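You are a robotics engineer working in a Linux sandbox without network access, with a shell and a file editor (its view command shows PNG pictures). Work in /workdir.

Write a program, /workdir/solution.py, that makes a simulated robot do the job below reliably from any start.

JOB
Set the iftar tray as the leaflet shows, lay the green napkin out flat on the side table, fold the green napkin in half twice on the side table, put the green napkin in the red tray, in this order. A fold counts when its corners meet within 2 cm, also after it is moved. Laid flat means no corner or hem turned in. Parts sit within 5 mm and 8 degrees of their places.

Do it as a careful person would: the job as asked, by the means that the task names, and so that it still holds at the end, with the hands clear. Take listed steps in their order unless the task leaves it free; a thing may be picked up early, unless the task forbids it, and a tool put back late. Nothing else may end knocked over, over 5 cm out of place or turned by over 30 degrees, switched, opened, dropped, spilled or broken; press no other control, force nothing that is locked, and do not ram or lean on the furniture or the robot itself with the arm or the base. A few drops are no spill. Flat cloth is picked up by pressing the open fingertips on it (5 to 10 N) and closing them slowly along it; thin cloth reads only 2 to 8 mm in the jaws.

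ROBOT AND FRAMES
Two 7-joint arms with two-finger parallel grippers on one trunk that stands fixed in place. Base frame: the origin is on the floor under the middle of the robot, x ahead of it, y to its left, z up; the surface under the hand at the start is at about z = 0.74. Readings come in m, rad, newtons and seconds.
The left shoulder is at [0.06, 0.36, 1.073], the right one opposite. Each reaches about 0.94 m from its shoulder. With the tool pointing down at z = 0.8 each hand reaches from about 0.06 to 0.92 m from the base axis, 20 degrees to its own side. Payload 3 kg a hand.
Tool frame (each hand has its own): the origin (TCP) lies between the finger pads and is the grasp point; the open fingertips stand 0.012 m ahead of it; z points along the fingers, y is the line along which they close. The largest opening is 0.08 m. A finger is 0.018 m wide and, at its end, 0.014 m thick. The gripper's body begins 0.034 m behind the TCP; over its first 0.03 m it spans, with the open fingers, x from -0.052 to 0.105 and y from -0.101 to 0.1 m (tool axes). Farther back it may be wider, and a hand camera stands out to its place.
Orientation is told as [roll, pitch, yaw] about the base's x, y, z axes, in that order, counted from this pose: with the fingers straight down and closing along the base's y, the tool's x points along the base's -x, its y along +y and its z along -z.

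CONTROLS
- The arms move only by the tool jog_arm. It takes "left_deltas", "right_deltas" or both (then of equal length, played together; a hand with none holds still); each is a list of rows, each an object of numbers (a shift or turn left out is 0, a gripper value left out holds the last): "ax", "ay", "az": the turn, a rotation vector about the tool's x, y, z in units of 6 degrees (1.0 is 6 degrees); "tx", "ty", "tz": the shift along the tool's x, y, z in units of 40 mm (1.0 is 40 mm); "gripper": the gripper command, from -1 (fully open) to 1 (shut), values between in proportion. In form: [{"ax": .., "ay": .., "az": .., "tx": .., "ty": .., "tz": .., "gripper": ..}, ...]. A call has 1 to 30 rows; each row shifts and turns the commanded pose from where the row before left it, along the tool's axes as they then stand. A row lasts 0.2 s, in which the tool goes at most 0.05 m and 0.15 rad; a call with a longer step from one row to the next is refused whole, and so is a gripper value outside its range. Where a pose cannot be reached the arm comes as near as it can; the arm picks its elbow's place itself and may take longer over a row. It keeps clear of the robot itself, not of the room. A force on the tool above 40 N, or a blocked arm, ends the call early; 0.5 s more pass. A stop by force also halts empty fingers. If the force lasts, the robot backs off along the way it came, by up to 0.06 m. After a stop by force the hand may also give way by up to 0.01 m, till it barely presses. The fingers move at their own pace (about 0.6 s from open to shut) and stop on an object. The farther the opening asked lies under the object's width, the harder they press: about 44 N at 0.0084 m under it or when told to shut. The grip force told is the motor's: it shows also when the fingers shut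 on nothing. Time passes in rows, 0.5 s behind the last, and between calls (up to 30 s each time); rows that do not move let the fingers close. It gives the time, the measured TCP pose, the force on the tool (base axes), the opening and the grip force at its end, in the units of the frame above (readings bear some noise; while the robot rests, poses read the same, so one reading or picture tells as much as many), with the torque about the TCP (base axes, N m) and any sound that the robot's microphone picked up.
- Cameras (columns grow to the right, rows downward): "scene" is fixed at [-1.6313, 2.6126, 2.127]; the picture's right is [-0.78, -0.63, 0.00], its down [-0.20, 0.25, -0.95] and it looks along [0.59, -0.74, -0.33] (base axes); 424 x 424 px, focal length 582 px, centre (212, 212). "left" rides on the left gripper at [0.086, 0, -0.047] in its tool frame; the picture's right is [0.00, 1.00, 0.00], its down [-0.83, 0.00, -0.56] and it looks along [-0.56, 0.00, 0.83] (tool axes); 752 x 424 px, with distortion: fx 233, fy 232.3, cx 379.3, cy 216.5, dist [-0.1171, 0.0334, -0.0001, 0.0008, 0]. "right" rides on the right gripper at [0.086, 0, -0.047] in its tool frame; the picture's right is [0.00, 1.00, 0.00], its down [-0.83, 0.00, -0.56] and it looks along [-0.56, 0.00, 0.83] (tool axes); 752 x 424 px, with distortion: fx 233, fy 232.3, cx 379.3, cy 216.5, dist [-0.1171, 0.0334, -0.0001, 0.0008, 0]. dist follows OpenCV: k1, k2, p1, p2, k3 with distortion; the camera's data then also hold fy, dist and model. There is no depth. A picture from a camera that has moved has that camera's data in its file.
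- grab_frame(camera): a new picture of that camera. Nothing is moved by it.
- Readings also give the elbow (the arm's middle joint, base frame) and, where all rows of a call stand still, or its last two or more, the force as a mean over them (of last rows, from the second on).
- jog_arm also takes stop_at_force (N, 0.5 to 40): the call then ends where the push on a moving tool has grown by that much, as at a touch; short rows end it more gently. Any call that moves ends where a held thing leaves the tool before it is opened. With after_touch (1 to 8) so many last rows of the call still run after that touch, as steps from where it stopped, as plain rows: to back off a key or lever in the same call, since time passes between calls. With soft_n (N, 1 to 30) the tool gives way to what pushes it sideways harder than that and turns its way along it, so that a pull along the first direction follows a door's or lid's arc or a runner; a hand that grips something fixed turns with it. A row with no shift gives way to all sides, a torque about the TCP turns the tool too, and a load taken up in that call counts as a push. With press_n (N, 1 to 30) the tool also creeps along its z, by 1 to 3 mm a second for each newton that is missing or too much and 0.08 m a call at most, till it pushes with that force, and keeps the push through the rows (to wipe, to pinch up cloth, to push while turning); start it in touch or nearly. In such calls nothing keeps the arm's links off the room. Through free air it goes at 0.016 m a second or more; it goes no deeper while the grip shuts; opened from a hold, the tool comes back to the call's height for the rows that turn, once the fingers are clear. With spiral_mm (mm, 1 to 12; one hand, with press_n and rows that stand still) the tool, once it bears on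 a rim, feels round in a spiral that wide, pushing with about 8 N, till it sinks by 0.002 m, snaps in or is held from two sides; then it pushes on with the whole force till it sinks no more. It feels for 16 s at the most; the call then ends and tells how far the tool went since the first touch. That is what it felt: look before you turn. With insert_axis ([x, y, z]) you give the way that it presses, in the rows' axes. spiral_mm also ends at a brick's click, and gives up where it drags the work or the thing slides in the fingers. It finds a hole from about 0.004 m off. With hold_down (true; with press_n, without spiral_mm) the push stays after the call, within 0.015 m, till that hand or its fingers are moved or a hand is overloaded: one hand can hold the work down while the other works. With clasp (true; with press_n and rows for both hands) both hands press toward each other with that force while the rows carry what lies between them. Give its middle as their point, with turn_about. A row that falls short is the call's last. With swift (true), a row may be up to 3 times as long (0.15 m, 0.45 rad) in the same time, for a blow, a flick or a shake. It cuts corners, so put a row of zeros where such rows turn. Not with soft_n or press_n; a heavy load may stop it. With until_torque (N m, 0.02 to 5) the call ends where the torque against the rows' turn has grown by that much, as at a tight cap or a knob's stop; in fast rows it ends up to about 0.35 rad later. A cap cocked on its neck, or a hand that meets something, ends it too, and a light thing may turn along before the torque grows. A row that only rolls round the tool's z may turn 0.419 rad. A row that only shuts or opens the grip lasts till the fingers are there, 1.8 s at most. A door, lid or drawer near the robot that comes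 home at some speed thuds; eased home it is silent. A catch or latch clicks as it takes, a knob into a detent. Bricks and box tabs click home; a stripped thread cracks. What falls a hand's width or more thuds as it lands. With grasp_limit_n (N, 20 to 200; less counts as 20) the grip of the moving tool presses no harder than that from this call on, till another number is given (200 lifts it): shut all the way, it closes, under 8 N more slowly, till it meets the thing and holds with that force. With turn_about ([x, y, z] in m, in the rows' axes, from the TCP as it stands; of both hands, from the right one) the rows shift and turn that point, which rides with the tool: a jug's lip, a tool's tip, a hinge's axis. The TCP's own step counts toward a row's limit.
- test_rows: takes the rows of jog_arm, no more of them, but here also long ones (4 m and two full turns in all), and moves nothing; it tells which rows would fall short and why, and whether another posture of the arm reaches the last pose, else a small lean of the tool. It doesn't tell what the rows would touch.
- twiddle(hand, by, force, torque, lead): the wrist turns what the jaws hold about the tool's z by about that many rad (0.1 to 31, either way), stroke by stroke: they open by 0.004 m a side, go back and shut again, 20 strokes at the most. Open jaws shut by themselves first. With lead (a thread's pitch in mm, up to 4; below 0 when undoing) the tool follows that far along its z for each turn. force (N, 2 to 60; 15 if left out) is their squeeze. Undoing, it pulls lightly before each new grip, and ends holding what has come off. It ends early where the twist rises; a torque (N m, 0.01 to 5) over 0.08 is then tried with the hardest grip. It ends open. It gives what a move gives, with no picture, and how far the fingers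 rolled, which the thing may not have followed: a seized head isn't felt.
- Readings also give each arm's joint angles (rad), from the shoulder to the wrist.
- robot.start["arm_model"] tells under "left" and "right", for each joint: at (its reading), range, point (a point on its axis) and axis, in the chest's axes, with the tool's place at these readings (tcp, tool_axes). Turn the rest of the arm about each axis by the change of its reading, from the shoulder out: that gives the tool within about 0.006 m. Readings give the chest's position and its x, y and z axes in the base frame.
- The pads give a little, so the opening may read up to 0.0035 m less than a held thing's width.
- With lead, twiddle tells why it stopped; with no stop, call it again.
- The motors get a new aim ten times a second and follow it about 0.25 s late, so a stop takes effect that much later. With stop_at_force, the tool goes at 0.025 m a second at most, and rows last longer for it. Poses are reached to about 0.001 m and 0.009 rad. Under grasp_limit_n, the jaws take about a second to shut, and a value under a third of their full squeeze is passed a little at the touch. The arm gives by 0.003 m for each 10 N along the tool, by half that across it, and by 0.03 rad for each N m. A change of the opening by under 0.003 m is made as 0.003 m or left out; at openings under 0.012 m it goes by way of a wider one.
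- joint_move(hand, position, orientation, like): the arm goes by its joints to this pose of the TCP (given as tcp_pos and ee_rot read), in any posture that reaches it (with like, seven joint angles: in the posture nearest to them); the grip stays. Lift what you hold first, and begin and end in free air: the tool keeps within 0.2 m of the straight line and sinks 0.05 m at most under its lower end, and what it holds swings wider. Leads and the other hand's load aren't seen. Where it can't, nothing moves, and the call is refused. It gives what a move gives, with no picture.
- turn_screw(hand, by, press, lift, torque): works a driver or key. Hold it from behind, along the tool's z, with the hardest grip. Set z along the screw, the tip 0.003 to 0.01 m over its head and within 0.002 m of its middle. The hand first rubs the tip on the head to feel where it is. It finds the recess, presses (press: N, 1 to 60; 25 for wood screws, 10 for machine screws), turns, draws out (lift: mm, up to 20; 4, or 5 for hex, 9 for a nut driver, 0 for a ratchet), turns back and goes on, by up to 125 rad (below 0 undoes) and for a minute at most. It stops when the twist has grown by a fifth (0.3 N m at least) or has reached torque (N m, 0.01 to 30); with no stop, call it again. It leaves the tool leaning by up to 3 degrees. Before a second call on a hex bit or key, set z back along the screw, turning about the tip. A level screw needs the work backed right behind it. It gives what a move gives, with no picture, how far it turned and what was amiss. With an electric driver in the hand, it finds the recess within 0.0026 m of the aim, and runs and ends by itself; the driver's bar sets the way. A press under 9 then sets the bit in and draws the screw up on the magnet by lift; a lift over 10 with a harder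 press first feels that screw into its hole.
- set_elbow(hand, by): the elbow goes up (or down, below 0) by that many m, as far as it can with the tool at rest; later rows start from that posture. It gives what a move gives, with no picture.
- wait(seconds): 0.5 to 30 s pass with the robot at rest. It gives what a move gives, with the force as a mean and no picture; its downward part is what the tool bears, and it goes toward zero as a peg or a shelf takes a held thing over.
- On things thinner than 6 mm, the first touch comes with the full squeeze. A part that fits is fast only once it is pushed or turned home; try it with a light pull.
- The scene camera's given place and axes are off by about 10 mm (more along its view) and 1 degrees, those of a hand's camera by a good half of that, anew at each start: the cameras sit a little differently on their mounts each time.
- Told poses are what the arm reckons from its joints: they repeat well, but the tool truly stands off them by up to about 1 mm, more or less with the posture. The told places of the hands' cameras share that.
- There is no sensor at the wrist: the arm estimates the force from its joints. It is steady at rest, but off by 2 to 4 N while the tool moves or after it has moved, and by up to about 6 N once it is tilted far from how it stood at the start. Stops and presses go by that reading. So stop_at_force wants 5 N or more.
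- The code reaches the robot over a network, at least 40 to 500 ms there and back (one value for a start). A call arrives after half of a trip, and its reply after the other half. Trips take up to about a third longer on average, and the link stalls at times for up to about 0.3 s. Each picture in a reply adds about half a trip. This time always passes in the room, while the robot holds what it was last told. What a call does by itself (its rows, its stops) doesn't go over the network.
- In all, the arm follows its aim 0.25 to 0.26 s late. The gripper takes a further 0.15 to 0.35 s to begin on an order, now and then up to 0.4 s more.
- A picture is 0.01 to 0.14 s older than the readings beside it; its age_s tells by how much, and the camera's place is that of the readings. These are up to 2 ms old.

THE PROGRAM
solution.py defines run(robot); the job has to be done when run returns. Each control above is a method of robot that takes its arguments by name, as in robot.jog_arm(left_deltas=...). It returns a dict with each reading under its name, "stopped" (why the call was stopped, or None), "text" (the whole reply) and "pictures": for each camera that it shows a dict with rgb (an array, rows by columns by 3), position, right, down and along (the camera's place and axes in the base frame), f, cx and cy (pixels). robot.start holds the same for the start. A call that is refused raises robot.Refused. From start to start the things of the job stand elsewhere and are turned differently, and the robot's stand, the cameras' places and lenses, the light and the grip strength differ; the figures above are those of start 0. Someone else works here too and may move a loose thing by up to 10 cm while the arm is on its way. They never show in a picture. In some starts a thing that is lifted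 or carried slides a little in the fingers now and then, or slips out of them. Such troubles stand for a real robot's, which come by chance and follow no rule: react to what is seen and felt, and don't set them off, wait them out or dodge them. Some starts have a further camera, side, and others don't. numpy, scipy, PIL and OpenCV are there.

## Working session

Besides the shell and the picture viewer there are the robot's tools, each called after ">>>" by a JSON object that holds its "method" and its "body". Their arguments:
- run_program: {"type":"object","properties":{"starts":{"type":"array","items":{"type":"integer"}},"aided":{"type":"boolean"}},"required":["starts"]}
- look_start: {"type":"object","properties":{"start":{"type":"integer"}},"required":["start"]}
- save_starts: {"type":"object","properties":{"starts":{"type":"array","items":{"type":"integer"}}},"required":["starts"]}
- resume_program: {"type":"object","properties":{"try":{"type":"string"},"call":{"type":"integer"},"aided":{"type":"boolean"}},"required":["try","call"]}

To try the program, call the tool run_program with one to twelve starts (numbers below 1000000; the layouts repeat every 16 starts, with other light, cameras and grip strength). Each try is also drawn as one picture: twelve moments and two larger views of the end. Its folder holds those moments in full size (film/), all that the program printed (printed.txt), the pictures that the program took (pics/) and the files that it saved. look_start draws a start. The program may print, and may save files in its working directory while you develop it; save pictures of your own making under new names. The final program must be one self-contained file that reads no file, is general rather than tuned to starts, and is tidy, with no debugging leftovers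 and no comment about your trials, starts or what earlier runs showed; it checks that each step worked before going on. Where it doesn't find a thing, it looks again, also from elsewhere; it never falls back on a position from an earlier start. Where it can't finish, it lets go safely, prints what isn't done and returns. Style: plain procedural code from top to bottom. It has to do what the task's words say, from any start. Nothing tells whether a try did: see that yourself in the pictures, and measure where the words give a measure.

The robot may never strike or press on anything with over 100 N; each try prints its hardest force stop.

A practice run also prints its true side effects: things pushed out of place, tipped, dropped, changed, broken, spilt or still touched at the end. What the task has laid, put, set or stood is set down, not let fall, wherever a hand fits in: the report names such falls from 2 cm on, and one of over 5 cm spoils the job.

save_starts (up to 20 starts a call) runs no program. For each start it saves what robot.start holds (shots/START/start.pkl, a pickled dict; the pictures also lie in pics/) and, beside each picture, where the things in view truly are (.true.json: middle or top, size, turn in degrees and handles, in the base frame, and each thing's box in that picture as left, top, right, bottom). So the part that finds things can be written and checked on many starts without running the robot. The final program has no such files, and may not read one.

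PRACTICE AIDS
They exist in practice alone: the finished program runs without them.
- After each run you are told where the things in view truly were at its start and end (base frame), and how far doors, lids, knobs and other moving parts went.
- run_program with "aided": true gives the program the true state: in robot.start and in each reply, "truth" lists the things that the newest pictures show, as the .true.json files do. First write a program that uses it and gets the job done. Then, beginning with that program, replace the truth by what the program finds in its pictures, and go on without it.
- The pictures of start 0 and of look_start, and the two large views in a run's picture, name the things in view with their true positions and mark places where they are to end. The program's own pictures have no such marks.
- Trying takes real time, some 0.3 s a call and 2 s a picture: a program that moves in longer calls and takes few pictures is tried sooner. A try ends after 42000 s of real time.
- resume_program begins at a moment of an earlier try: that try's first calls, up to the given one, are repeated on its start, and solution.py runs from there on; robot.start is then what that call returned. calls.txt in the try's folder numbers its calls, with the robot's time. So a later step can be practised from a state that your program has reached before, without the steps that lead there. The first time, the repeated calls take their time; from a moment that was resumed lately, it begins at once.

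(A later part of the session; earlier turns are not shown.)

```bash
cd /workdir && ls && cat build.sh && cat exp/common.py && cat dev.py
```

```text
__pycache__
ba.py
build.sh
dev.py
exp
mont.py
pics
runs
sheet.py
shots
solution.py
src
start0
t2.py
t3.py
t4.py
t5.py
tab.py
v
#!/bin/sh
cd /workdir; cat src/*.py exp/common.py exp/$1.py > solution.py; python3 -m py_compile solution.py


import pickle, time, builtins, sys, traceback
np.set_printoptions(precision=4,suppress=True,linewidth=200)
cv2.setNumThreads(1)
_f=open('log.txt','w'); _p=open('log.pkl','wb')
def print(*a,**k):
    k.pop('flush',None); builtins.print(*a,**k,file=_f,flush=True)
def tr(name):
    return [t for t in S.get('truth',[]) if t['name']==name]
def _truth(r):
    if r.get('truth'):
        names={t['name'] for t in r['truth']}
        S['truth']=[t for t in S.get('truth',[]) if t['name'] not in names]+r['truth']
def look(hand,tag=''):
    r=S['robot'].grab_frame(camera=hand); _truth(r)
    v=dict(r['pictures'][hand],hand=hand,tool=pose(hand),gap=gap(hand))
    S['npic']=S.get('npic',-1)+1
    who='/'.join(f.name for f in traceback.extract_stack()[:-1] if f.name in globals() and f.name not in('run','main','_run'))
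    pickle.dump(dict(v,rgb=cv2.imencode('.png',v['rgb'])[1],truth=r.get('truth'),tag=tag or who,n=S['npic'],mount={h:m.copy() for h,m in S['mount'].items()},state={k:S[k] for k in ('tray','leaflet','table','board','things') if k in S}),_p); _p.flush()
    print(f"  [pic {S['npic']} {hand} call {S['robot'].n} t {S['reading']['time']} {who}]")
    v['n']=S['npic']
    return v
def rep(h,tag=''):
    r=S['reading']; print(tag,'call',S['robot'].n,'t',r['time'],round(time.time()-S['t0']),r['stopped'],pose(h)[0],angles_of(h,pose(h)[1]).round(1),'F',force(h),'gap',gap(h),r[h+'_finger_force'],flush=True)
def nap():
    n=tr('green napkin')[0]; print('   napkin',n['own_corners'],n['lies_open'],n['top_z']); return np.array(n['own_corners']),np.array(n['centre'])
def keep(name):
    pickle.dump({k:v for k,v in S.items() if k not in('robot','reading','t0','npic')},open(f'{name}.pkl','wb')); print('KEPT',name,'at call',S['robot'].n)
def restore(path):
    S.update(pickle.load(open('/workdir/runs/'+path+'.pkl','rb')))
class Wrap:
    def __init__(s,r): s.r=r; s.n=0
    def __getattr__(s,k):
        a=getattr(s.r,k)
        if k in('start','Refused'): return a
        def f(**kw):
            s.n+=1; r=a(**kw)
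            extra=[l for l in r['text'].split('\n') if not l.startswith(('time','left_','right_','chest','head pan','taken','left joints','right joints'))]
            if extra: print('    !',s.n,k,' | '.join(extra)[:300])
            return r
        return f
_run=globals().get('run')
def run(robot):
    robot=Wrap(robot)
    S.update(robot=robot,reading=robot.start,truth=robot.start.get('truth',[]),t0=time.time(),mount={h:np.zeros(6) for h in HANDS},obstacles={},wall=-1.0)
    try: (globals().get('main') or _run)(robot)
    except Exception: print(traceback.format_exc()); raise
import sys,pickle,glob,time
for f in sorted(glob.glob('/workdir/src/*.py')): exec(compile(open(f).read(),f,'exec'))
np.set_printoptions(precision=4,suppress=True,linewidth=200)
PIX=0.0
def views(d,sel=None):
    if not d.startswith(('runs','/')): d='/workdir/runs/'+d
    f=open(f'{d}/log.pkl','rb'); V=[]
    while True:
        try: v=pickle.load(f)
        except Exception: break
        S['mount']=v['mount']
        if sel is None or (sel(v) if callable(sel) else v['n'] in sel):
            v['rgb']=cv2.imdecode(v['rgb'],1); V.append(v); S.update(v['state'])
    S.setdefault('obstacles',{}); S.setdefault('wall',-1.0)
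    return V
def tru(V,name):
    for v in V:
        t=[t for t in v['truth'] if t['name']==name]
        if t: return t
def save(n,im):
    im=np.clip(im,0,255).astype(np.uint8)
    cv2.imwrite(f'/workdir/v/{n}.png',im[...,::-1] if im.ndim==3 else im)
def tile(ims,cols):
    ims=list(ims)
    while len(ims)%cols: ims.append(ims[0]*0)
    return np.vstack([np.hstack(ims[i:i+cols]) for i in range(0,len(ims),cols)])
```

```bash
cd /workdir && cat src/a_motion.py src/b_camera.py
```

```text
import cv2
import numpy as np
from scipy import ndimage
from scipy.optimize import least_squares
from scipy.spatial.transform import Rotation

HANDS = ("left", "right")
UP = np.array([0.0, 0.0, 1.0])
TOOL_DOWN = np.diag([-1.0, 1.0, -1.0])
TIP = 0.012           # fingertips ahead of the TCP
MAX_GAP = 0.08

# What the program knows: the robot, its last readings, and all that it has measured.
S = {}


# ---------------------------------------------------------------- geometry

def unit(v):
    return np.asarray(v, float) / max(np.linalg.norm(v), 1e-12)


def wrap(angle, period=360.0):
    return (angle + period / 2) % period - period / 2


def heading(v):
    return np.degrees(np.arctan2(v[1], v[0]))


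def direction(degrees):
    return np.array([np.cos(np.radians(degrees)), np.sin(np.radians(degrees))])


def at(xy, z):
    return np.array([xy[0], xy[1], z], float)


def turn(axis, degrees):
    return Rotation.from_rotvec(unit(axis) * np.radians(degrees)).as_matrix()


def attitude(yaw, pitch=0.0, roll=0.0):
    """Tool axes. At yaw 0 the camera looks along +x; a positive pitch lifts it."""
    return Rotation.from_euler("xyz", [roll, pitch, yaw], degrees=True).as_matrix() @ TOOL_DOWN


# ---------------------------------------------------------------- moving

def pose(hand):
    reading = S["reading"]
    axes = Rotation.from_euler("xyz", reading[hand + "_ee_rot"]).as_matrix() @ TOOL_DOWN
    return np.array(reading[hand + "_tcp_pos"]), axes


def gap(hand):
    return S["reading"][hand + "_finger_gap"]


def force(hand):
    return np.array(S["reading"][hand + "_wrist_force"])


def grip_value(opening):
    return float(np.clip(1 - 2 * opening / MAX_GAP, -1, 1))


def jog(rows, **options):
    S["reading"] = S["robot"].jog_arm(**{hand + "_deltas": r for hand, r in rows.items()}, **options)
    return S["reading"]["stopped"]


def angles_of(hand, axes):
    """Yaw, pitch and roll, with the yaw counted within the span of this hand's wrist."""
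    roll, pitch, yaw = Rotation.from_matrix(axes @ TOOL_DOWN).as_euler("xyz", degrees=True)
    middle = 70.0 if hand == "right" else -70.0
    return np.array([middle + wrap(yaw - middle), pitch, roll])


def row_between(a, b):
    shift = a[1].T @ (b[0] - a[0]) / 0.04
    twist = Rotation.from_matrix(a[1].T @ b[1]).as_rotvec(degrees=True) / 6
    return dict(zip(("tx", "ty", "tz", "ax", "ay", "az"), map(float, (*shift, *twist))))


def rows_along(paths, step, swing=7.5):
    """Rows that lead each hand through its poses, the hands keeping pace."""
    last = {hand: pose(hand) for hand in paths}
    rows = {hand: [] for hand in paths}
    for goals in zip(*paths.values()):
        legs = {hand: (last[hand][0], np.asarray(goal[0]) - last[hand][0], angles_of(hand, last[hand][1]),
                       angles_of(hand, goal[1]) - angles_of(hand, last[hand][1]))
                for hand, goal in zip(paths, goals)}
        count = max(max(np.linalg.norm(leg[1]) / step, np.abs(leg[3]).sum() / swing) for leg in legs.values())
        count = max(1, int(np.ceil(count)))
        for hand, (place, shift, angles, change) in legs.items():
            for part in np.arange(1, count + 1) / count:
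                here = place + part * shift, attitude(*(angles + part * change))
                rows[hand].append(row_between(last[hand], here))
                last[hand] = here
    return rows


def follow(paths, step=0.045, opening=None, **options):
    """Move through the poses in paths[hand]. Gives the reason of a stop, or None."""
    rows = rows_along(paths, step)
    if opening is not None:
        for r in rows.values():
            r[0]["gripper"] = grip_value(opening)
    for first in range(0, len(next(iter(rows.values()))), 30):
        stopped = jog({hand: r[first:first + 30] for hand, r in rows.items()}, **options)
        if stopped:
            return stopped
    return None


def move(hand, place, axes=None, **options):
    return follow({hand: [(np.asarray(place, float), pose(hand)[1] if axes is None else axes)]}, **options)


def set_fingers(hand, opening, **options):
    jog({hand: [{"gripper": grip_value(opening)}]}, **options)
    return gap(hand)


# ---------------------------------------------------------------- cameras

# A hand's camera in its tool frame, as built; the true mount is measured at each start.
CAMERA_PLACE = np.array([0.086, 0.0, -0.047])
CAMERA_AXES = np.array([[0.0, 1.0, 0.0], [-0.827, 0.0, -0.5622], [-0.5622, 0.0, 0.827]]).T


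def look(hand):
    """A new picture of this hand's camera, with the pose and opening that the hand had."""
    picture = S["robot"].grab_frame(camera=hand)["pictures"][hand]
    return dict(picture, hand=hand, tool=pose(hand), gap=gap(hand))


def camera_pose(view):
    """Place and axes (right, down, along) of a view's camera, with its mount corrected."""
    mount = S["mount"][view["hand"]]
    place, axes = view["tool"]
    return place + axes @ (CAMERA_PLACE + CAMERA_AXES @ mount[:3]), axes @ CAMERA_AXES @ cv2.Rodrigues(mount[3:])[0]


def project(view, points):
    """Pixels of base-frame points; those that the lens cannot see land far outside the picture."""
    place, axes = camera_pose(view)
    local = (np.asarray(points) - place) @ axes
    depth = np.maximum(local[..., 2], 1e-6)
    x, y = np.clip(local[..., 0] / depth, -3, 3), np.clip(local[..., 1] / depth, -3, 3)
    k1, k2, p1, p2, k3 = view["dist"]
    r2 = x * x + y * y
    radial = 1 + r2 * (k1 + r2 * (k2 + r2 * k3))
    return np.stack([view["f"] * (x * radial + 2 * p1 * x * y + p2 * (r2 + 2 * x * x)) + view["cx"] - 0.5,
                     view["fy"] * (y * radial + 2 * p2 * x * y + p1 * (r2 + 2 * y * y)) + view["cy"] - 0.5], -1)


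def rays(view, pixels):
    """The camera's place and the unit directions in which it sees the pixels."""
    place, axes = camera_pose(view)
    lens = np.array([[view["f"], 0, view["cx"] - 0.5], [0, view["fy"], view["cy"] - 0.5], [0, 0, 1]])
    flat = cv2.undistortPointsIter(np.array(pixels, float).reshape(-1, 1, 2), lens, np.array(view["dist"], float),
                                   None, None, (cv2.TERM_CRITERIA_COUNT, 25, 0))[:, 0]
    ways = np.column_stack([flat, np.ones(len(flat))]) @ axes.T
    return place, ways / np.linalg.norm(ways, axis=1, keepdims=True)


def on_plane(view, pixels, z):
    place, ways = rays(view, pixels)
    return place[:2] + ways[:, :2] * ((z - place[2]) / np.minimum(ways[:, 2], -1e-3))[:, None]


def sample(image, pixels):
    pixels = np.asarray(pixels, np.float32)
    return cv2.remap(image, pixels[..., 0], pixels[..., 1], cv2.INTER_LINEAR)


def box_corners(xs, ys, zs):
    return np.array([[x, y, z] for x in xs for y in ys for z in zs])


def clear_pixels(view):
    """1 where the picture shows the room, 0 where the hand's own fingers and body may hide it."""
    if "clear" not in view:
        clear = np.zeros(view["rgb"].shape[:2], np.uint8)
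        clear[2:-2, 2:-2] = 1
        place, axes = view["tool"]
        half = view["gap"] / 2
        parts = [box_corners([0.0, 0.035], np.linspace(-0.1, 0.1, 9), [-0.032, -0.06])]
        for side in (-1, 1):
            pad = box_corners([-0.011, 0.011], side * (half + np.array([-0.003, 0.017])), [-0.012, 0.014])
            root = box_corners([-0.013, 0.013], side * (half + np.array([-0.003, 0.031])), [-0.03, -0.06])
            parts += [pad, np.vstack([pad[::2], root])]
        for part in parts:
            cv2.fillConvexPoly(clear, cv2.convexHull(project(view, place + part @ axes.T).astype(np.int32)), 0)
        view["clear"] = clear
    return view["clear"]


def plan_grid(low, high, cell):
    """The xy of every cell of a plan; rows run along x, columns along y."""
    return np.stack(np.meshgrid(np.arange(low[0], high[0], cell), np.arange(low[1], high[1], cell), indexing="ij"), -1)


def raised(xy, z):
    xy = np.asarray(xy, float)
    return np.concatenate([xy, np.full(xy.shape[:-1] + (1,), z)], -1)


def plan_of(view, grid, z):
    """The view as seen from straight above at height z, and where it is valid."""
    pixels = project(view, raised(grid, z))
    return sample(view["rgb"], pixels).astype(np.float32), sample(clear_pixels(view), pixels) > 0
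```

```bash
cd /workdir && cat src/c_tray.py src/d_room.py
```

```text
# ---------------------------------------------------------------- the tray and its two rings

TABLE_Z = 0.74
TRAY_Z = 0.744
RING_RADIUS = 0.0338
# Places on the tray as the leaflet shows it from above: x to the right, y toward the rings.
BOWL_RING = np.array([-0.046, 0.096])
GLASS_RING = np.array([0.052, 0.096])
FREE_END = np.array([0.0, -0.055])
TRAY_HALF = np.array([0.11, 0.16])


def is_red(rgb):
    r, g, b = np.moveaxis(rgb.astype(np.float32), -1, 0)
    return (r > 1.22 * g + 4) & (g - b < 0.36 * (r - g) + 0.12 * g)


def yellowness(view):
    if "yellowness" not in view:
        rgb = view["rgb"].astype(np.float32)
        view["yellowness"] = rgb[..., 1] - rgb[..., 2]
    return view["yellowness"]


def circle(count):
    return direction(np.arange(count) * 360.0 / count).T


def ring_kernel(radius, width, cell):
    """Answers to a thin bright circle, and not to the edge of a disc."""
    reach = int((radius + 4 * width) / cell)
    off = (np.hypot(*np.mgrid[-reach:reach + 1, -reach:reach + 1]) * cell - radius) / width
    kernel = (1 - off ** 2) * np.exp(-off ** 2 / 2)
    return ((kernel - kernel.mean()) / np.abs(kernel).sum()).astype(np.float32)


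def peaks(score, count, spacing):
    """The cells of the highest local maxima, best first."""
    cells = np.argwhere((score == ndimage.maximum_filter(score, spacing)) & (score > 0))
    return [tuple(c) for c in cells[np.argsort(-score[tuple(cells.T)])[:count]]]


def ring_pixels(view, centre, reach=0.007):
    """Pixels on the middle line of the printed ring near centre."""
    radii = RING_RADIUS + np.arange(-reach - 0.003, reach + 0.00301, 0.00025)
    spokes = circle(72)
    pixels = project(view, raised(centre + spokes[:, None] * radii[None, :, None], TRAY_Z))
    ridge = -ndimage.gaussian_filter1d(sample(yellowness(view), pixels), 5, axis=1, order=2, mode="nearest") * 25
    top = ridge[:, 12:-12].argmax(1) + 12
    rows = np.arange(len(spokes))
    colours = sample(view["rgb"], pixels).astype(np.float32)
    good = is_red(colours[:, :6].mean(1)) & is_red(colours[:, -6:].mean(1)) & sample(clear_pixels(view), pixels).all(1)
    good &= ridge[rows, top] > max(3.0, 0.4 * np.percentile(ridge[rows, top], 75))
    return pixels[rows, top][good]


def fit_circle(points, start, radius):
    return least_squares(lambda c: np.linalg.norm(points - c, axis=1) - radius, start, loss="soft_l1", f_scale=0.001).x


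def rings_in(view):
    """Centres of the printed rings that the view shows, and the red cells around them."""
    middle = camera_pose(view)[0][:2]
    grid = plan_grid(middle - 0.55, middle + 0.55, 0.002)
    rgb, valid = plan_of(view, grid, TRAY_Z)
    red = is_red(cv2.blur(rgb, (3, 3))) & valid
    score = cv2.filter2D((rgb[..., 1] - rgb[..., 2]) * valid, -1, ring_kernel(RING_RADIUS, 0.003, 0.002))
    score *= cv2.blur(red.astype(np.float32), (17, 17)) > 0.6
    rings = []
    for cell in peaks(score, 4, 25):
        pixels = ring_pixels(view, grid[cell])
        if len(pixels) >= 36:
            rings.append(fit_circle(on_plane(view, pixels, TRAY_Z), grid[cell], RING_RADIUS))
    return rings, grid[red]


def placed(frame, points):
    """Base xy of points given in a frame (x, y, heading of its first axis)."""
    return frame[:2] + np.asarray(points) @ np.array([direction(frame[2]), direction(frame[2] + 90)])


def within(frame, points):
    return (np.asarray(points) - frame[:2]) @ np.array([direction(frame[2]), direction(frame[2] + 90)]).T


def tray_from_rings(view):
    """The frame of the empty tray, or None if the view does not show both rings."""
    rings, red = rings_in(view)
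    best, most = None, 3000
    for bowl in rings:
        for glass in rings:
            if abs(np.linalg.norm(glass - bowl) - (GLASS_RING - BOWL_RING)[0]) < 0.012:
                frame = np.array([0.0, 0.0, heading(glass - bowl)])
                frame[:2] = (bowl + glass) / 2 - placed(frame, (BOWL_RING + GLASS_RING) / 2)
                inside = (np.abs(within(frame, red)) < TRAY_HALF).all(1).sum()
                if inside > most:
                    best, most = frame, inside
    return best


def fit_mount(hand, views, tray):
    """Fit the camera's mount and the tray's frame to the rings in the views. Gives the frame and the misfit."""
    seen = []
    for view in views:
        for centre in rings_in(view)[0]:
            ring = min((BOWL_RING, GLASS_RING), key=lambda r: np.linalg.norm(placed(tray, r) - centre))
            seen.append((view, ring, ring_pixels(view, centre)))
    if len(seen) < 6:
        return tray, np.inf

    def misfit(x):
        S["mount"][hand] = x[:6].copy()
        radii = [np.linalg.norm(on_plane(view, pixels, TRAY_Z) - placed(x[6:], ring), axis=1) for view, ring, pixels in seen]
        return np.concatenate([np.concatenate(radii) - RING_RADIUS, np.repeat(0.01 * x[:6], 25)])

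    fit = least_squares(misfit, np.r_[S["mount"][hand], tray], loss="soft_l1", f_scale=0.0005, x_scale=[0.01] * 8 + [1])
    return fit.x[6:], float(np.sqrt(np.mean(misfit(fit.x) ** 2)))


# ---------------------------------------------------------------- the leaflet, and room for the hands

LEAFLET_LEAN = np.radians(28)
# The red patches in the leaflet's lower row of panels: across the sheet, and up along it.
LEAFLET_PATCHES = ([(0.116, 0.019), (0.187, 0.019), (0.187, 0.122), (0.116, 0.122)],
                   [(0.028, 0.112), (0.096, 0.104), (0.073, 0.035), (0.006, 0.045)],
                   [(-0.198, 0.014), (-0.078, 0.014), (-0.078, 0.06), (-0.19, 0.06)],
                   [(-0.078, 0.014), (0.0, 0.014), (0.0, 0.03), (-0.078, 0.03)])
SHOULDER = {"left": np.array([0.06, 0.36, 1.073]), "right": np.array([0.06, -0.36, 1.073])}


def on_leaflet(frame, grid):
    """Base points of sheet points (up, across); the frame lies in the middle of the sheet's foot."""
    xy = placed(frame, np.stack([grid[..., 1], grid[..., 0] * np.sin(LEAFLET_LEAN)], -1))
    return np.concatenate([xy, TABLE_Z + grid[..., :1] * np.cos(LEAFLET_LEAN)], -1)


def find_leaflet(view):
    """The leaflet's frame and how well it matches the view (1 at best)."""
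    cell = 0.005
    model = np.zeros((27, 85), np.float32)
    for patch in LEAFLET_PATCHES:
        cv2.fillPoly(model, [np.round((np.array(patch) + [0.21, 0]) / cell).astype(np.int32)], 1)
    rgb = cv2.blur(view["rgb"], (3, 3)).astype(np.float32)
    red = np.where(clear_pixels(view), is_red(rgb) & (rgb[..., 0] > 1.3 * rgb[..., 1]), 0.4).astype(np.float32)
    grid = plan_grid([0, -0.65], [0.134, 0.65], cell)
    best, best_match = None, -1.0
    for x in np.arange(0.52, 0.96, 0.008):
        for yaw in np.arange(-123.0, -56.0, 3.0):
            frame = np.array([x, view["position"][1], yaw])
            match = cv2.matchTemplate(sample(red, project(view, on_leaflet(frame, grid))), model, cv2.TM_CCOEFF_NORMED)[0]
            if match.max() > best_match:
                best, best_match = np.r_[placed(frame, [grid[0, match.argmax() + 42, 1], 0]), yaw], match.max()
    return best, best_match


def note_leaflet(frame):
    sheet = on_leaflet(frame, plan_grid([0, -0.215], [0.305, 0.216], 0.01)).reshape(-1, 3)
    stand = raised(placed(frame, plan_grid([-0.215, 0], [0.216, 0.2], 0.01).reshape(-1, 2)), TABLE_Z + 0.003)
    S["leaflet"] = frame
    S["obstacles"]["leaflet"] = np.vstack([sheet, stand])


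def note_tray(frame):
    cells = plan_grid(-TRAY_HALF, TRAY_HALF + 0.001, 0.005).reshape(-1, 2)
    rim = cells[(np.abs(cells) > TRAY_HALF - 0.006).any(1)]
    S["tray"] = frame
    S["obstacles"]["tray"] = raised(placed(frame, rim), TABLE_Z + 0.016)


def hand_boxes(opening):
    """The hand as boxes (low corner, high corner) in its tool frame; the fingers come first."""
    half = opening / 2
    return np.array([[[-0.009, half, -0.01], [0.009, half + 0.014, TIP]],
                     [[-0.009, -half - 0.014, -0.01], [0.009, -half, TIP]],
                     [[-0.011, half + 0.003, -0.034], [0.011, half + 0.026, -0.01]],
                     [[-0.011, -half - 0.026, -0.034], [0.011, -half - 0.003, -0.01]],
                     [[-0.052, -0.102, -0.11], [0.04, 0.102, -0.034]],
                     [[0.04, -0.066, -0.11], [0.11, 0.066, -0.034]],
                     [[-0.06, -0.06, -0.3], [0.06, 0.06, -0.11]]])


def clearance(place, axes, opening=MAX_GAP, ignore=()):
    """The least distance of the hand in this pose from the known things, the wall and, fingers aside, the table."""
    boxes = hand_boxes(opening)
    body = place + np.vstack([box_corners(*box.T) for box in boxes[4:]]) @ axes.T
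    least = min(0.1, body[:, 2].min() - TABLE_Z, body[:, 1].min() - S["wall"])
    for name, points in S["obstacles"].items():
        near = points[np.abs(points - place).max(1) < 0.33]
        if name not in ignore and len(near):
            local = ((near - place) @ axes)[:, None]
            outside = np.maximum(boxes[:, 0] - local, local - boxes[:, 1])
            least = min(least, (np.linalg.norm(np.maximum(outside, 0), axis=2) + np.minimum(outside.max(2), 0)).min())
    return least


def reach_margin(hand, place, axes):
    """How far the pose lies inside the arm's reach, in metres; below 0 it is out of reach."""
    arm = place - 0.207 * axes[:, 2] - SHOULDER[hand]
    outward = unit(at(arm, 0) - axes[:, 2] * (at(arm, 0) @ axes[:, 2]))
    length = np.linalg.norm(arm - 0.088 * outward)
    twist = np.degrees(np.arctan2(-outward @ axes[:, 1], -outward @ axes[:, 0]))
    twist = wrap(twist - (45 if hand == "right" else -45))
    return min(0.7 - length, length - 0.23, (148 - abs(twist)) * 0.003)


def viewing_pose(target, yaw, pitch, distance):
    """The pose in which the camera sees target from that distance, well clear of the fingers."""
    axes = attitude(yaw, pitch)
    sight = axes @ np.array([-np.sin(np.radians(42)), 0, np.cos(np.radians(42))])
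    return target - distance * sight - axes @ CAMERA_PLACE, axes


def way_is_clear(hand, start, goal, opening=MAX_GAP, ignore=(), margin=0.012):
    first, last = angles_of(hand, start[1]), angles_of(hand, goal[1])
    count = int(max(np.linalg.norm(goal[0] - start[0]) / 0.02, np.abs(last - first).sum() / 10)) + 2
    return all(clearance(start[0] + part * (goal[0] - start[0]), attitude(*(first + part * (last - first))), opening, ignore) > margin
               for part in np.linspace(0, 1, count)[1:-1])


def route(hand, goal, lowest=0.0, opening=MAX_GAP, ignore=()):
    """Poses that lead to goal: up as far as is needed, across, and down."""
    start = pose(hand)
    for back in (0.0, 0.08):
        for z in np.arange(max(lowest, min(start[0][2], goal[0][2])), 1.06, 0.02):
            path = [(at(p, max(z, p[2])), axes) for p, axes in (start, goal)]
            if back:
                path[1:1] = [(p - [back if p[0] > 0.45 else 0, 0, 0], axes) for p, axes in path]
            if all(way_is_clear(hand, a, b, opening, ignore) for a, b in zip(path, path[1:])):
                return path + [goal]
    return [(at(p, max(1.06, p[2])), axes) for p, axes in (start, goal)] + [goal]


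def look_at(hand, target, yaw, pitch=25.0, distance=0.24):
    """A view of target from about the asked side, or None if the hand finds no room for it."""
    for more_yaw in (0, 20, -20, 45, -45):
        for more_pitch, farther in ((0, 0), (0, 0.04), (-15, 0.02), (-15, 0.07), (-30, 0.05), (-30, 0.12), (-40, 0.16)):
            goal = viewing_pose(target, yaw + more_yaw, max(pitch + more_pitch, -20), distance + farther)
            if reach_margin(hand, *goal) > 0 and clearance(*goal) > 0.025:
                if follow({hand: route(hand, goal)}, opening=MAX_GAP):
                    return None
                return look(hand)
    return None


def bearing(hand, xy):
    return heading(np.asarray(xy)[:2] - SHOULDER[hand][:2])


def park(hand):
    side = 1 if hand == "left" else -1
    y = S["tray"][1] + (0.5 if hand == "left" else -0.3)
    follow({hand: route(hand, (np.array([0.42, y, 1.0]), attitude(-20 * side)))})


def calibrate(hand):
    """Look at the two rings from several sides and fit the camera's mount to them."""
    side = 1 if hand == "right" else -1
    target = at(placed(S["tray"], (BOWL_RING + GLASS_RING) / 2), TRAY_Z)
    views = [look_at(hand, target, bearing(hand, target) + side * yaw, pitch, distance)
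             for yaw, pitch, distance in ((-50, 28, 0.25), (0, -5, 0.3), (55, 30, 0.34), (115, 20, 0.25))]
    frame, misfit = fit_mount(hand, [view for view in views if view], S["tray"])
    return frame if misfit < 0.0007 else None


def find_tray(hand):
    """Find the empty tray from above, looking from further places if need be."""
    y = S["tray"][1] if "tray" in S else pose(hand)[0][1] + 0.05
    for x, aside in ((0.5, 0.0), (0.58, 0.1), (0.45, -0.1), (0.5, 0.2)):
        move(hand, [x, y + aside, 1.05], attitude(0, 20), opening=MAX_GAP)
        frame = tray_from_rings(look(hand))
        if frame is not None:
            note_tray(frame)
            return True
    return False


def locate_leaflet(hand):
    for aside in (0.0, 0.12, -0.12):
        move(hand, [0.53, S["tray"][1] + aside, 1.05], attitude(0, -12))
        frame, match = find_leaflet(look(hand))
        if match > 0.55:
            note_leaflet(frame)
            return True
    return False
```

```bash
cd /workdir && cat src/e_parts.py t5.py exp/e3.py sheet.py tab.py
```

```text
# ---------------------------------------------------------------- finding the parts

# A part is known by a point on its axis and that axis: the middle of the rim for the coaster, the bowl
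# and the glass, the middle of the disc for the cover, the middle for a date.
RADIUS = {"coaster": 0.0297, "bowl": 0.0417, "glass": 0.029, "cover": 0.031, "date": 0.009}
HEIGHT = {"coaster": 0.016, "bowl": 0.025, "glass": 0.088, "cover": 0.009, "date": 0.0087}    # of that point
GLASS_FOOT_RADIUS = 0.024
GLASS_SLOPE = np.arctan2(RADIUS["glass"] - GLASS_FOOT_RADIUS, HEIGHT["glass"])
KNOB_RADIUS = 0.007
KNOB_TOP = 0.024       # above the cover's disc
DATE_LENGTH = 0.036
BOARD_Z = 0.75


def line_maps(view):
    """For eight directions, how clearly an edge or a thin line runs that way through each pixel."""
    if "lines" not in view:
        rgb = view["rgb"].astype(np.float32)
        rows, columns = np.mgrid[-7:8, -7:8]
        energy = []
        for angle in np.arange(8) * np.pi / 8:
            along = columns * np.cos(angle) + rows * np.sin(angle)
            across = rows * np.cos(angle) - columns * np.sin(angle)
            bell = np.exp(-along ** 2 / 14 - across ** 2 / 2.2)
            kernels = [shape * bell - bell * (shape * bell).sum() / bell.sum() for shape in (across, across ** 2)]
            energy.append(np.sqrt(sum(cv2.filter2D(channel, -1, kernel / np.linalg.norm(kernel)) ** 2 for kernel in kernels
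                                      for channel in (rgb.mean(2), 0.4 * (rgb[..., 0] - rgb[..., 2])))))
        energy = np.array(energy)
        usual = energy.mean(0)
        scale = 1.5 * np.median(usual) + 0.7 * cv2.GaussianBlur(usual, (0, 0), 5) + 0.7 * energy.max(0) + 1.0
        view["lines"] = ((energy - usual) / scale * clear_pixels(view)).astype(np.float16)
    return view["lines"]


def crosswise(axis, hint):
    """Two unit vectors across each axis, the first also across hint."""
    first = np.cross(axis, hint)
    first /= np.linalg.norm(first, axis=-1, keepdims=True) + 1e-12
    return first, np.cross(axis, first)


def loop(centre, first, second, count):
    spokes = circle(count)[np.r_[:count, 0]]
    return centre[:, None] + spokes[:, :1] * first[:, None] + spokes[:, 1:] * second[:, None]


def outlines(kind, centre, axis, eye):
    """The curves by which a part shows from eye, for a stack of its possible poses."""
    if kind == "date":
        def stretch(v, factor):
            return v + axis * (v * axis).sum(1, keepdims=True) * (factor - 1)
        factor = DATE_LENGTH / 2 / RADIUS[kind]
        sight = stretch(eye - centre, 1 / factor)
        first, second = crosswise(sight / np.linalg.norm(sight, axis=1, keepdims=True), axis)
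        return [loop(centre, stretch(first, factor) * RADIUS[kind], stretch(second, factor) * RADIUS[kind], 24)]
    first, second = crosswise(axis, eye - centre)
    radius = RADIUS[kind] - (0.0 if kind == "cover" else 0.0007)
    curves = [loop(centre, first * radius, second * radius, 20 if kind == "glass" else 36)]
    if kind == "cover":
        curves.append(loop(centre + KNOB_TOP * axis, first * KNOB_RADIUS, second * KNOB_RADIUS, 12))
    if kind == "glass":
        foot = centre - HEIGHT[kind] * axis
        curves.append(loop(foot, first * GLASS_FOOT_RADIUS, second * GLASS_FOOT_RADIUS, 14))
        curves += [np.linspace(foot + side * first * GLASS_FOOT_RADIUS, centre + side * first * radius, 11, axis=1) for side in (-1, 1)]
    return curves


def outline_match(views, kind, centre, axis):
    """How well each pose's outlines lie on lines in the views, from about 0 to 1."""
    total, seen = np.zeros(len(centre)), np.zeros(len(centre))
    for view in views:
        curves = [project(view, curve) for curve in outlines(kind, centre, axis, camera_pose(view)[0])]
        middle = np.concatenate([(c[:, 1:] + c[:, :-1]) / 2 for c in curves], 1)
        way = np.concatenate([c[:, 1:] - c[:, :-1] for c in curves], 1)
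        layer = np.round(np.arctan2(way[..., 1], way[..., 0]) * 8 / np.pi).astype(int) % 8
        maps = line_maps(view)
        middle = np.clip(middle, 0, np.array(maps.shape[:0:-1]) - 1.001)
        (column, row), (u, v) = np.moveaxis(middle.astype(int), -1, 0), np.moveaxis(middle % 1, -1, 0)
        total += ((maps[layer, row, column] * (1 - u) + maps[layer, row, column + 1] * u) * (1 - v)
                  + (maps[layer, row + 1, column] * (1 - u) + maps[layer, row + 1, column + 1] * u) * v).mean(1)
        seen += clear_pixels(view)[row, column].mean(1)
    return total / np.maximum(seen, max(0.8, 0.6 * len(views)))


def refine(views, part, shift=0.004, lean=0.1, rise=None):
    """The pose near the part's that matches the views best."""
    random = np.random.default_rng(0)
    mean = np.r_[part["centre"], part["axis"]]
    spread = np.diag([shift, shift, shift if rise is None else rise, lean, lean, lean]) ** 2
    for _ in range(9):
        tries = random.multivariate_normal(mean, spread, 240)
        tries[:, 3:] /= np.linalg.norm(tries[:, 3:], axis=1, keepdims=True)
        match = outline_match(views, part["kind"], tries[:, :3], tries[:, 3:])
        best = tries[np.argsort(-match)[:20]]
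        mean, spread = best.mean(0), 0.8 * np.cov(best.T) + 0.2 * spread
    return dict(part, centre=mean[:3], axis=unit(mean[3:]), match=float(match.max()))


def best_of(views, kind, centre, axis):
    axis = np.broadcast_to(axis, centre.shape)
    match = np.concatenate([outline_match(views, kind, centre[i:i + 2000], axis[i:i + 2000]) for i in range(0, len(centre), 2000)])
    return {"kind": kind, "centre": centre[match.argmax()], "axis": axis[match.argmax()], "match": float(match.max())}


def colour_at(views, centre, radius):
    """The median colour of a level disc over the views that see it."""
    points = raised(centre[:2] + circle(12)[None] * np.array([0.3, 0.65, 1.0])[:, None, None] * radius, centre[2])
    colours = [sample(view["rgb"], project(view, points))[sample(clear_pixels(view), project(view, points)) > 0] for view in views]
    colours = np.vstack(colours)
    return np.median(colours, 0) + 1.0 if len(colours) else np.zeros(3)


def is_yellow(rgb):
    r, g, b = np.moveaxis(rgb.astype(np.float32), -1, 0)
    return (g - b > 0.4 * r) & (r > g) & (r > 50)


def is_green(rgb):
    r, g, b = np.moveaxis(rgb.astype(np.float32), -1, 0)
    return (g - r > 0.2 * g + 2) & (g - b > 0.12 * g)


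def has_its_colour(views, part):
    kind = part["kind"]
    colour = colour_at(views, part["centre"], RADIUS[kind] * 0.65)
    if kind == "date":
        return colour[0] > 1.4 * colour[1] and not is_yellow(colour)
    if kind == "cover":
        return bool(is_yellow(colour))
    return kind == "glass" or np.ptp(colour) < 0.33 * colour.max()


def over_views(views, grid, z, measure):
    """The mean over the views of a measure of their plans at height z, leaving out the one that gives most."""
    layers = []
    for view in views:
        rgb, valid = plan_of(view, grid, z)
        layers.append(np.where(valid, measure(rgb, cv2.erode(valid.astype(np.float32), np.ones((5, 5)))), np.nan))
    count = np.isfinite(layers).sum(0)
    layers = np.nan_to_num(layers)
    return np.where(count > 1, (layers.sum(0) - 0.8 * layers.max(0)) / (count - 0.8), layers.sum(0) * (1 if len(views) == 1 else 0.3))


def roundness(rgb, valid, radius, cell):
    """For each cell of a plan, how much of a circle round it is an edge."""
    grey = cv2.GaussianBlur(np.log(rgb + 25), (0, 0), 0.7)
    slope = np.gradient(grey, axis=0) + 1j * np.gradient(grey, axis=1)
    doubled = (slope ** 2).sum(2)
    doubled *= valid / (np.abs(doubled) + 0.002)
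    reach = int(radius / cell) + 4
    offset = np.add.outer(np.arange(-reach, reach + 1), 1j * np.arange(-reach, reach + 1))
    kernel = np.exp(-((np.abs(offset) * cell - radius) / 0.003) ** 2 + 2j * np.angle(offset))
    kernel /= np.abs(kernel).sum()
    return cv2.filter2D(doubled.real.copy(), -1, kernel.real.copy()) + cv2.filter2D(doubled.imag.copy(), -1, kernel.imag.copy())


def likely_spots(views, kind, low, high, count):
    """Places within the bounds where a level part of this kind may be."""
    cell = 0.002
    grid = plan_grid(np.asarray(low) - 0.05, np.asarray(high) + 0.05, cell)
    z = 0.746 + HEIGHT[kind]

    def measure(rgb, valid):
        if kind == "cover":
            return cv2.GaussianBlur(is_yellow(rgb) * valid, (0, 0), 8)
        if kind == "date":
            light = cv2.GaussianBlur(np.log(rgb[..., 0] + rgb[..., 2] + 10), (0, 0), 1)
            dark = cv2.morphologyEx(light, cv2.MORPH_BLACKHAT, cv2.getStructuringElement(cv2.MORPH_ELLIPSE, (21, 21)))
            dark *= rgb[..., 0] > 1.3 * rgb[..., 1]
            return cv2.GaussianBlur(cv2.erode(dark, np.ones((4, 4))), (0, 0), 3)
        return roundness(rgb, valid, RADIUS[kind] - 0.001, cell)

    score = over_views(views, grid, z, measure) * ((grid > low) & (grid < high)).all(2) * off_leaflet(grid)
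    return [at(grid[spot], z) for spot in peaks(score, count, 9)]


def off_leaflet(xy):
    across, back = np.moveaxis(within(S["leaflet"], xy), -1, 0)
    return (np.abs(across) > 0.21) | (back < 0)


def lying_glass_poses(spot, reach, step):
    """Rim centres and axes of a glass that lies on its side with its middle near spot."""
    middles = raised(plan_grid(spot[:2] - reach, spot[:2] + reach, step).reshape(-1, 2), spot[2])
    axes = raised(circle(24) * np.cos(GLASS_SLOPE), np.sin(GLASS_SLOPE))
    middles, axes = np.repeat(middles, len(axes), 0), np.tile(axes, (len(middles), 1))
    return middles + axes * HEIGHT["glass"] / 2, axes


def lying_glass_spots(views, low, high, others, count):
    """Places where the views show lines that none of the other things accounts for."""
    grid = plan_grid(low, high, 0.002)
    z = TABLE_Z + 0.027
    free = off_leaflet(grid)
    for part in others:
        free &= np.linalg.norm(grid - part["centre"][:2], axis=2) > RADIUS[part["kind"]] + 0.02
    total, seen = 0.0, 0.5
    for view in views:
        pixels = project(view, raised(grid, z))
        rgb = cv2.GaussianBlur(view["rgb"].astype(np.float32), (0, 0), 1.5)
        tint = cv2.medianBlur((100 + 150 * (rgb[..., 0] - rgb[..., 2]) / (rgb.max(2) + 10)).clip(0, 255).astype(np.uint8), 9)
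        plain = (cv2.morphologyEx(tint, cv2.MORPH_GRADIENT, np.ones((11, 11))) < 22) & (clear_pixels(view) > 0)
        plain = plain.astype(np.uint8)
        sheet = project(view, S["obstacles"]["leaflet"])
        cv2.fillConvexPoly(plain, cv2.convexHull(np.clip(sheet, -30, np.array(plain.shape[::-1]) + 30).astype(np.int32)), 0)
        lines = np.maximum(line_maps(view).max(0).astype(np.float32) - 0.3, 0) * plain
        total = total + cv2.GaussianBlur(sample(lines, pixels) * free, (0, 0), 12)
        seen = seen + cv2.GaussianBlur(sample(clear_pixels(view), pixels).astype(np.float32), (0, 0), 12)
    return [at(grid[spot], z) for spot in peaks(total / seen * free, count, 25)]


def find_parts(views, kind, low, high, others=(), count=1):
    """Up to count parts of a kind within the bounds, best match first, none of them in the place of others."""
    found = []
    for spot in likely_spots(views, kind, low, high, 3 + 2 * count):
        part = {"kind": kind, "centre": spot, "axis": UP}
        if has_its_colour(views, part):
            if kind == "date":
                part = best_of(views, kind, np.tile(spot, (12, 1)), raised(circle(24)[:12], 0))
            found.append(refine(views, part, 0.003, 0.03 if kind == "glass" else 0.15))
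    if kind == "glass" and max([part["match"] for part in found], default=0) < 0.4:
        for spot in lying_glass_spots(views, low, high, others, 3):
            found.append(refine(views, best_of(views, kind, *lying_glass_poses(spot, 0.039, 0.003)), 0.003, 0.06))
    kept = []
    for part in sorted(found, key=lambda p: -p["match"]):
        apart = all(np.linalg.norm(middle_of(part) - middle_of(other)) > 0.7 * (RADIUS[kind] + RADIUS[other["kind"]])
                    for other in [*others, *kept])
        if apart and part["match"] > (0.16 if kind == "glass" else 0.28) and has_its_colour(views, part):
            kept.append(part)
    return kept[:count]


def middle_of(part):
    return part["centre"] - part["axis"] * (HEIGHT["glass"] / 2 if part["kind"] == "glass" else 0.0)


def tilt_of(part):
    """Degrees by which the part leans from the way it is to sit."""
    slope = np.degrees(np.arcsin(np.clip(part["axis"][2], -1, 1)))
    return abs(slope) if part["kind"] == "date" else 90 - slope
from dev import *
NAME={'cover':'glass cover','bowl':'date bowl','coaster':'steel coaster','date':'date','glass':'tea glass'}
MID={'cover':0.0075,'bowl':-0.0125,'coaster':-0.008,'date':0,'glass':-0.044}
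def load(s):
    V=views(f'005_start{s}',lambda v:v['hand']=='right')
    S['mount']['right']=np.zeros(6); C=[v for v in V if 'calib' in v['tag']]
    note_tray(fit_mount('right',C,S['tray'])[0]); note_leaflet(S['leaflet'])
    for v in V: v.pop('clear',0)
    return V,[v for v in V if v['tag']=='look_at']
def show(p,V):
    k=p['kind']; m=p['centre']+p['axis']*MID[k]
    T=min([t for v in V for t in v['truth'] if t['name']==NAME[k]],key=lambda t:np.linalg.norm(m-t['centre']))
    return f"{k[:4]} {p['match']:.2f} {np.round((m-T['centre'])*1000).astype(int)} {tilt_of(p):.0f}/{T['tilt']}"+(f" y{wrap(heading(p['axis'])-T['yaw']-(90 if k=='glass' else 0),180):.0f}" if k=='date' or tilt_of(p)>60 else '')
if __name__=='__main__':
  for s in (0,1,2,3,4,6,7,8,9,10,11,14):
    V,W=load(s); W=W[:3]; t=time.time()
    lo,hi=[0.22,S['tray'][1]-0.55],[0.88,S['tray'][1]+0.15]
    P=[]
    for k in NAME: P+=find_parts(W,k,lo,hi,P,4 if k=='date' else 2)
    print(s,round(time.time()-t,1),' | '.join(show(p,V) for p in P))
def main(robot):
    move('left',[0.48,pose('left')[0][1]+0.15,1.08],attitude(0,20)); look('left','edge')
    print(find_tray('right'),S['tray'],locate_leaflet('right'),S.get('leaflet'))
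    park('left'); look('left','edge')
    f=calibrate('right'); print('cal',f,S['mount']); note_tray(f)
    B=np.array(tr('wooden board')[0]['centre']); G=np.array(tr('tea glass')[0]['centre'])
    look_at('right',B,90,30,0.33)
    look_at('right',B+[0.1,-0.05,0],0,30,0.33)
    look_at('right',G,60,20,0.26)
    look_at('right',G,-40,20,0.26)
    for n in ('glass cover','steel coaster','date bowl'): look_at('right',np.array(tr(n)[0]['centre']),0,35,0.22)
    park('right')
    f=calibrate('left'); print('cal',f,S['mount'])
    N=np.array(tr('green napkin')[0]['centre'])
    look_at('left',N,-70,30,0.25); look_at('left',N,0,30,0.25)
    T=tr('red tray')[0]; L=tr('iftar tray leaflet')[0]
    print('true',T['centre'],T['yaw'],placed(np.r_[L['centre'][:2],L['yaw']],[0,-0.096]),L['yaw'])
    keep('s')
from dev import *
# sheet.py run cols scale [n n n | a-b]  -> v/a.png
d,cols,sc=sys.argv[1],int(sys.argv[2]),float(sys.argv[3])
sel=[]
for a in sys.argv[4:]: sel+=list(range(int(a.split('-')[0]),int(a.split('-')[-1])+1))
ims=[]
for v in views(d,sel or None):
    im=cv2.resize(v['rgb'][::-1,::-1],None,fx=sc,fy=sc,interpolation=cv2.INTER_AREA)
    cv2.putText(im,f"{v['n']} {v['hand'][0]}",(5,18),0,0.6,(255,255,0),2); ims.append(im)
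save('a',tile(ims,cols))
import json,glob,pickle,numpy as np
def things(s):
    out=[]
    for f in glob.glob(f'shots/{s}/pics/*.true.json'):
        for t in json.load(open(f))['things']:
            t.pop('box',None)
            if t not in out: out.append(t)
    return out
if __name__=='__main__':
  for n in ['red tray','tea glass','steel coaster','glass cover','date bowl','wooden board','iftar tray leaflet','side table']:
    print(n)
    for s in range(18):
        for t in things(s):
            if t['name']==n and (n!='red tray' or 'centre' in t): print('  ',s,t.get('centre',t.get('top')),t['size'] if s<2 or n=='side table' else '',t['yaw'],t.get('tilt'))
  print(set(t['name'] for s in range(20) for t in things(s)))
```

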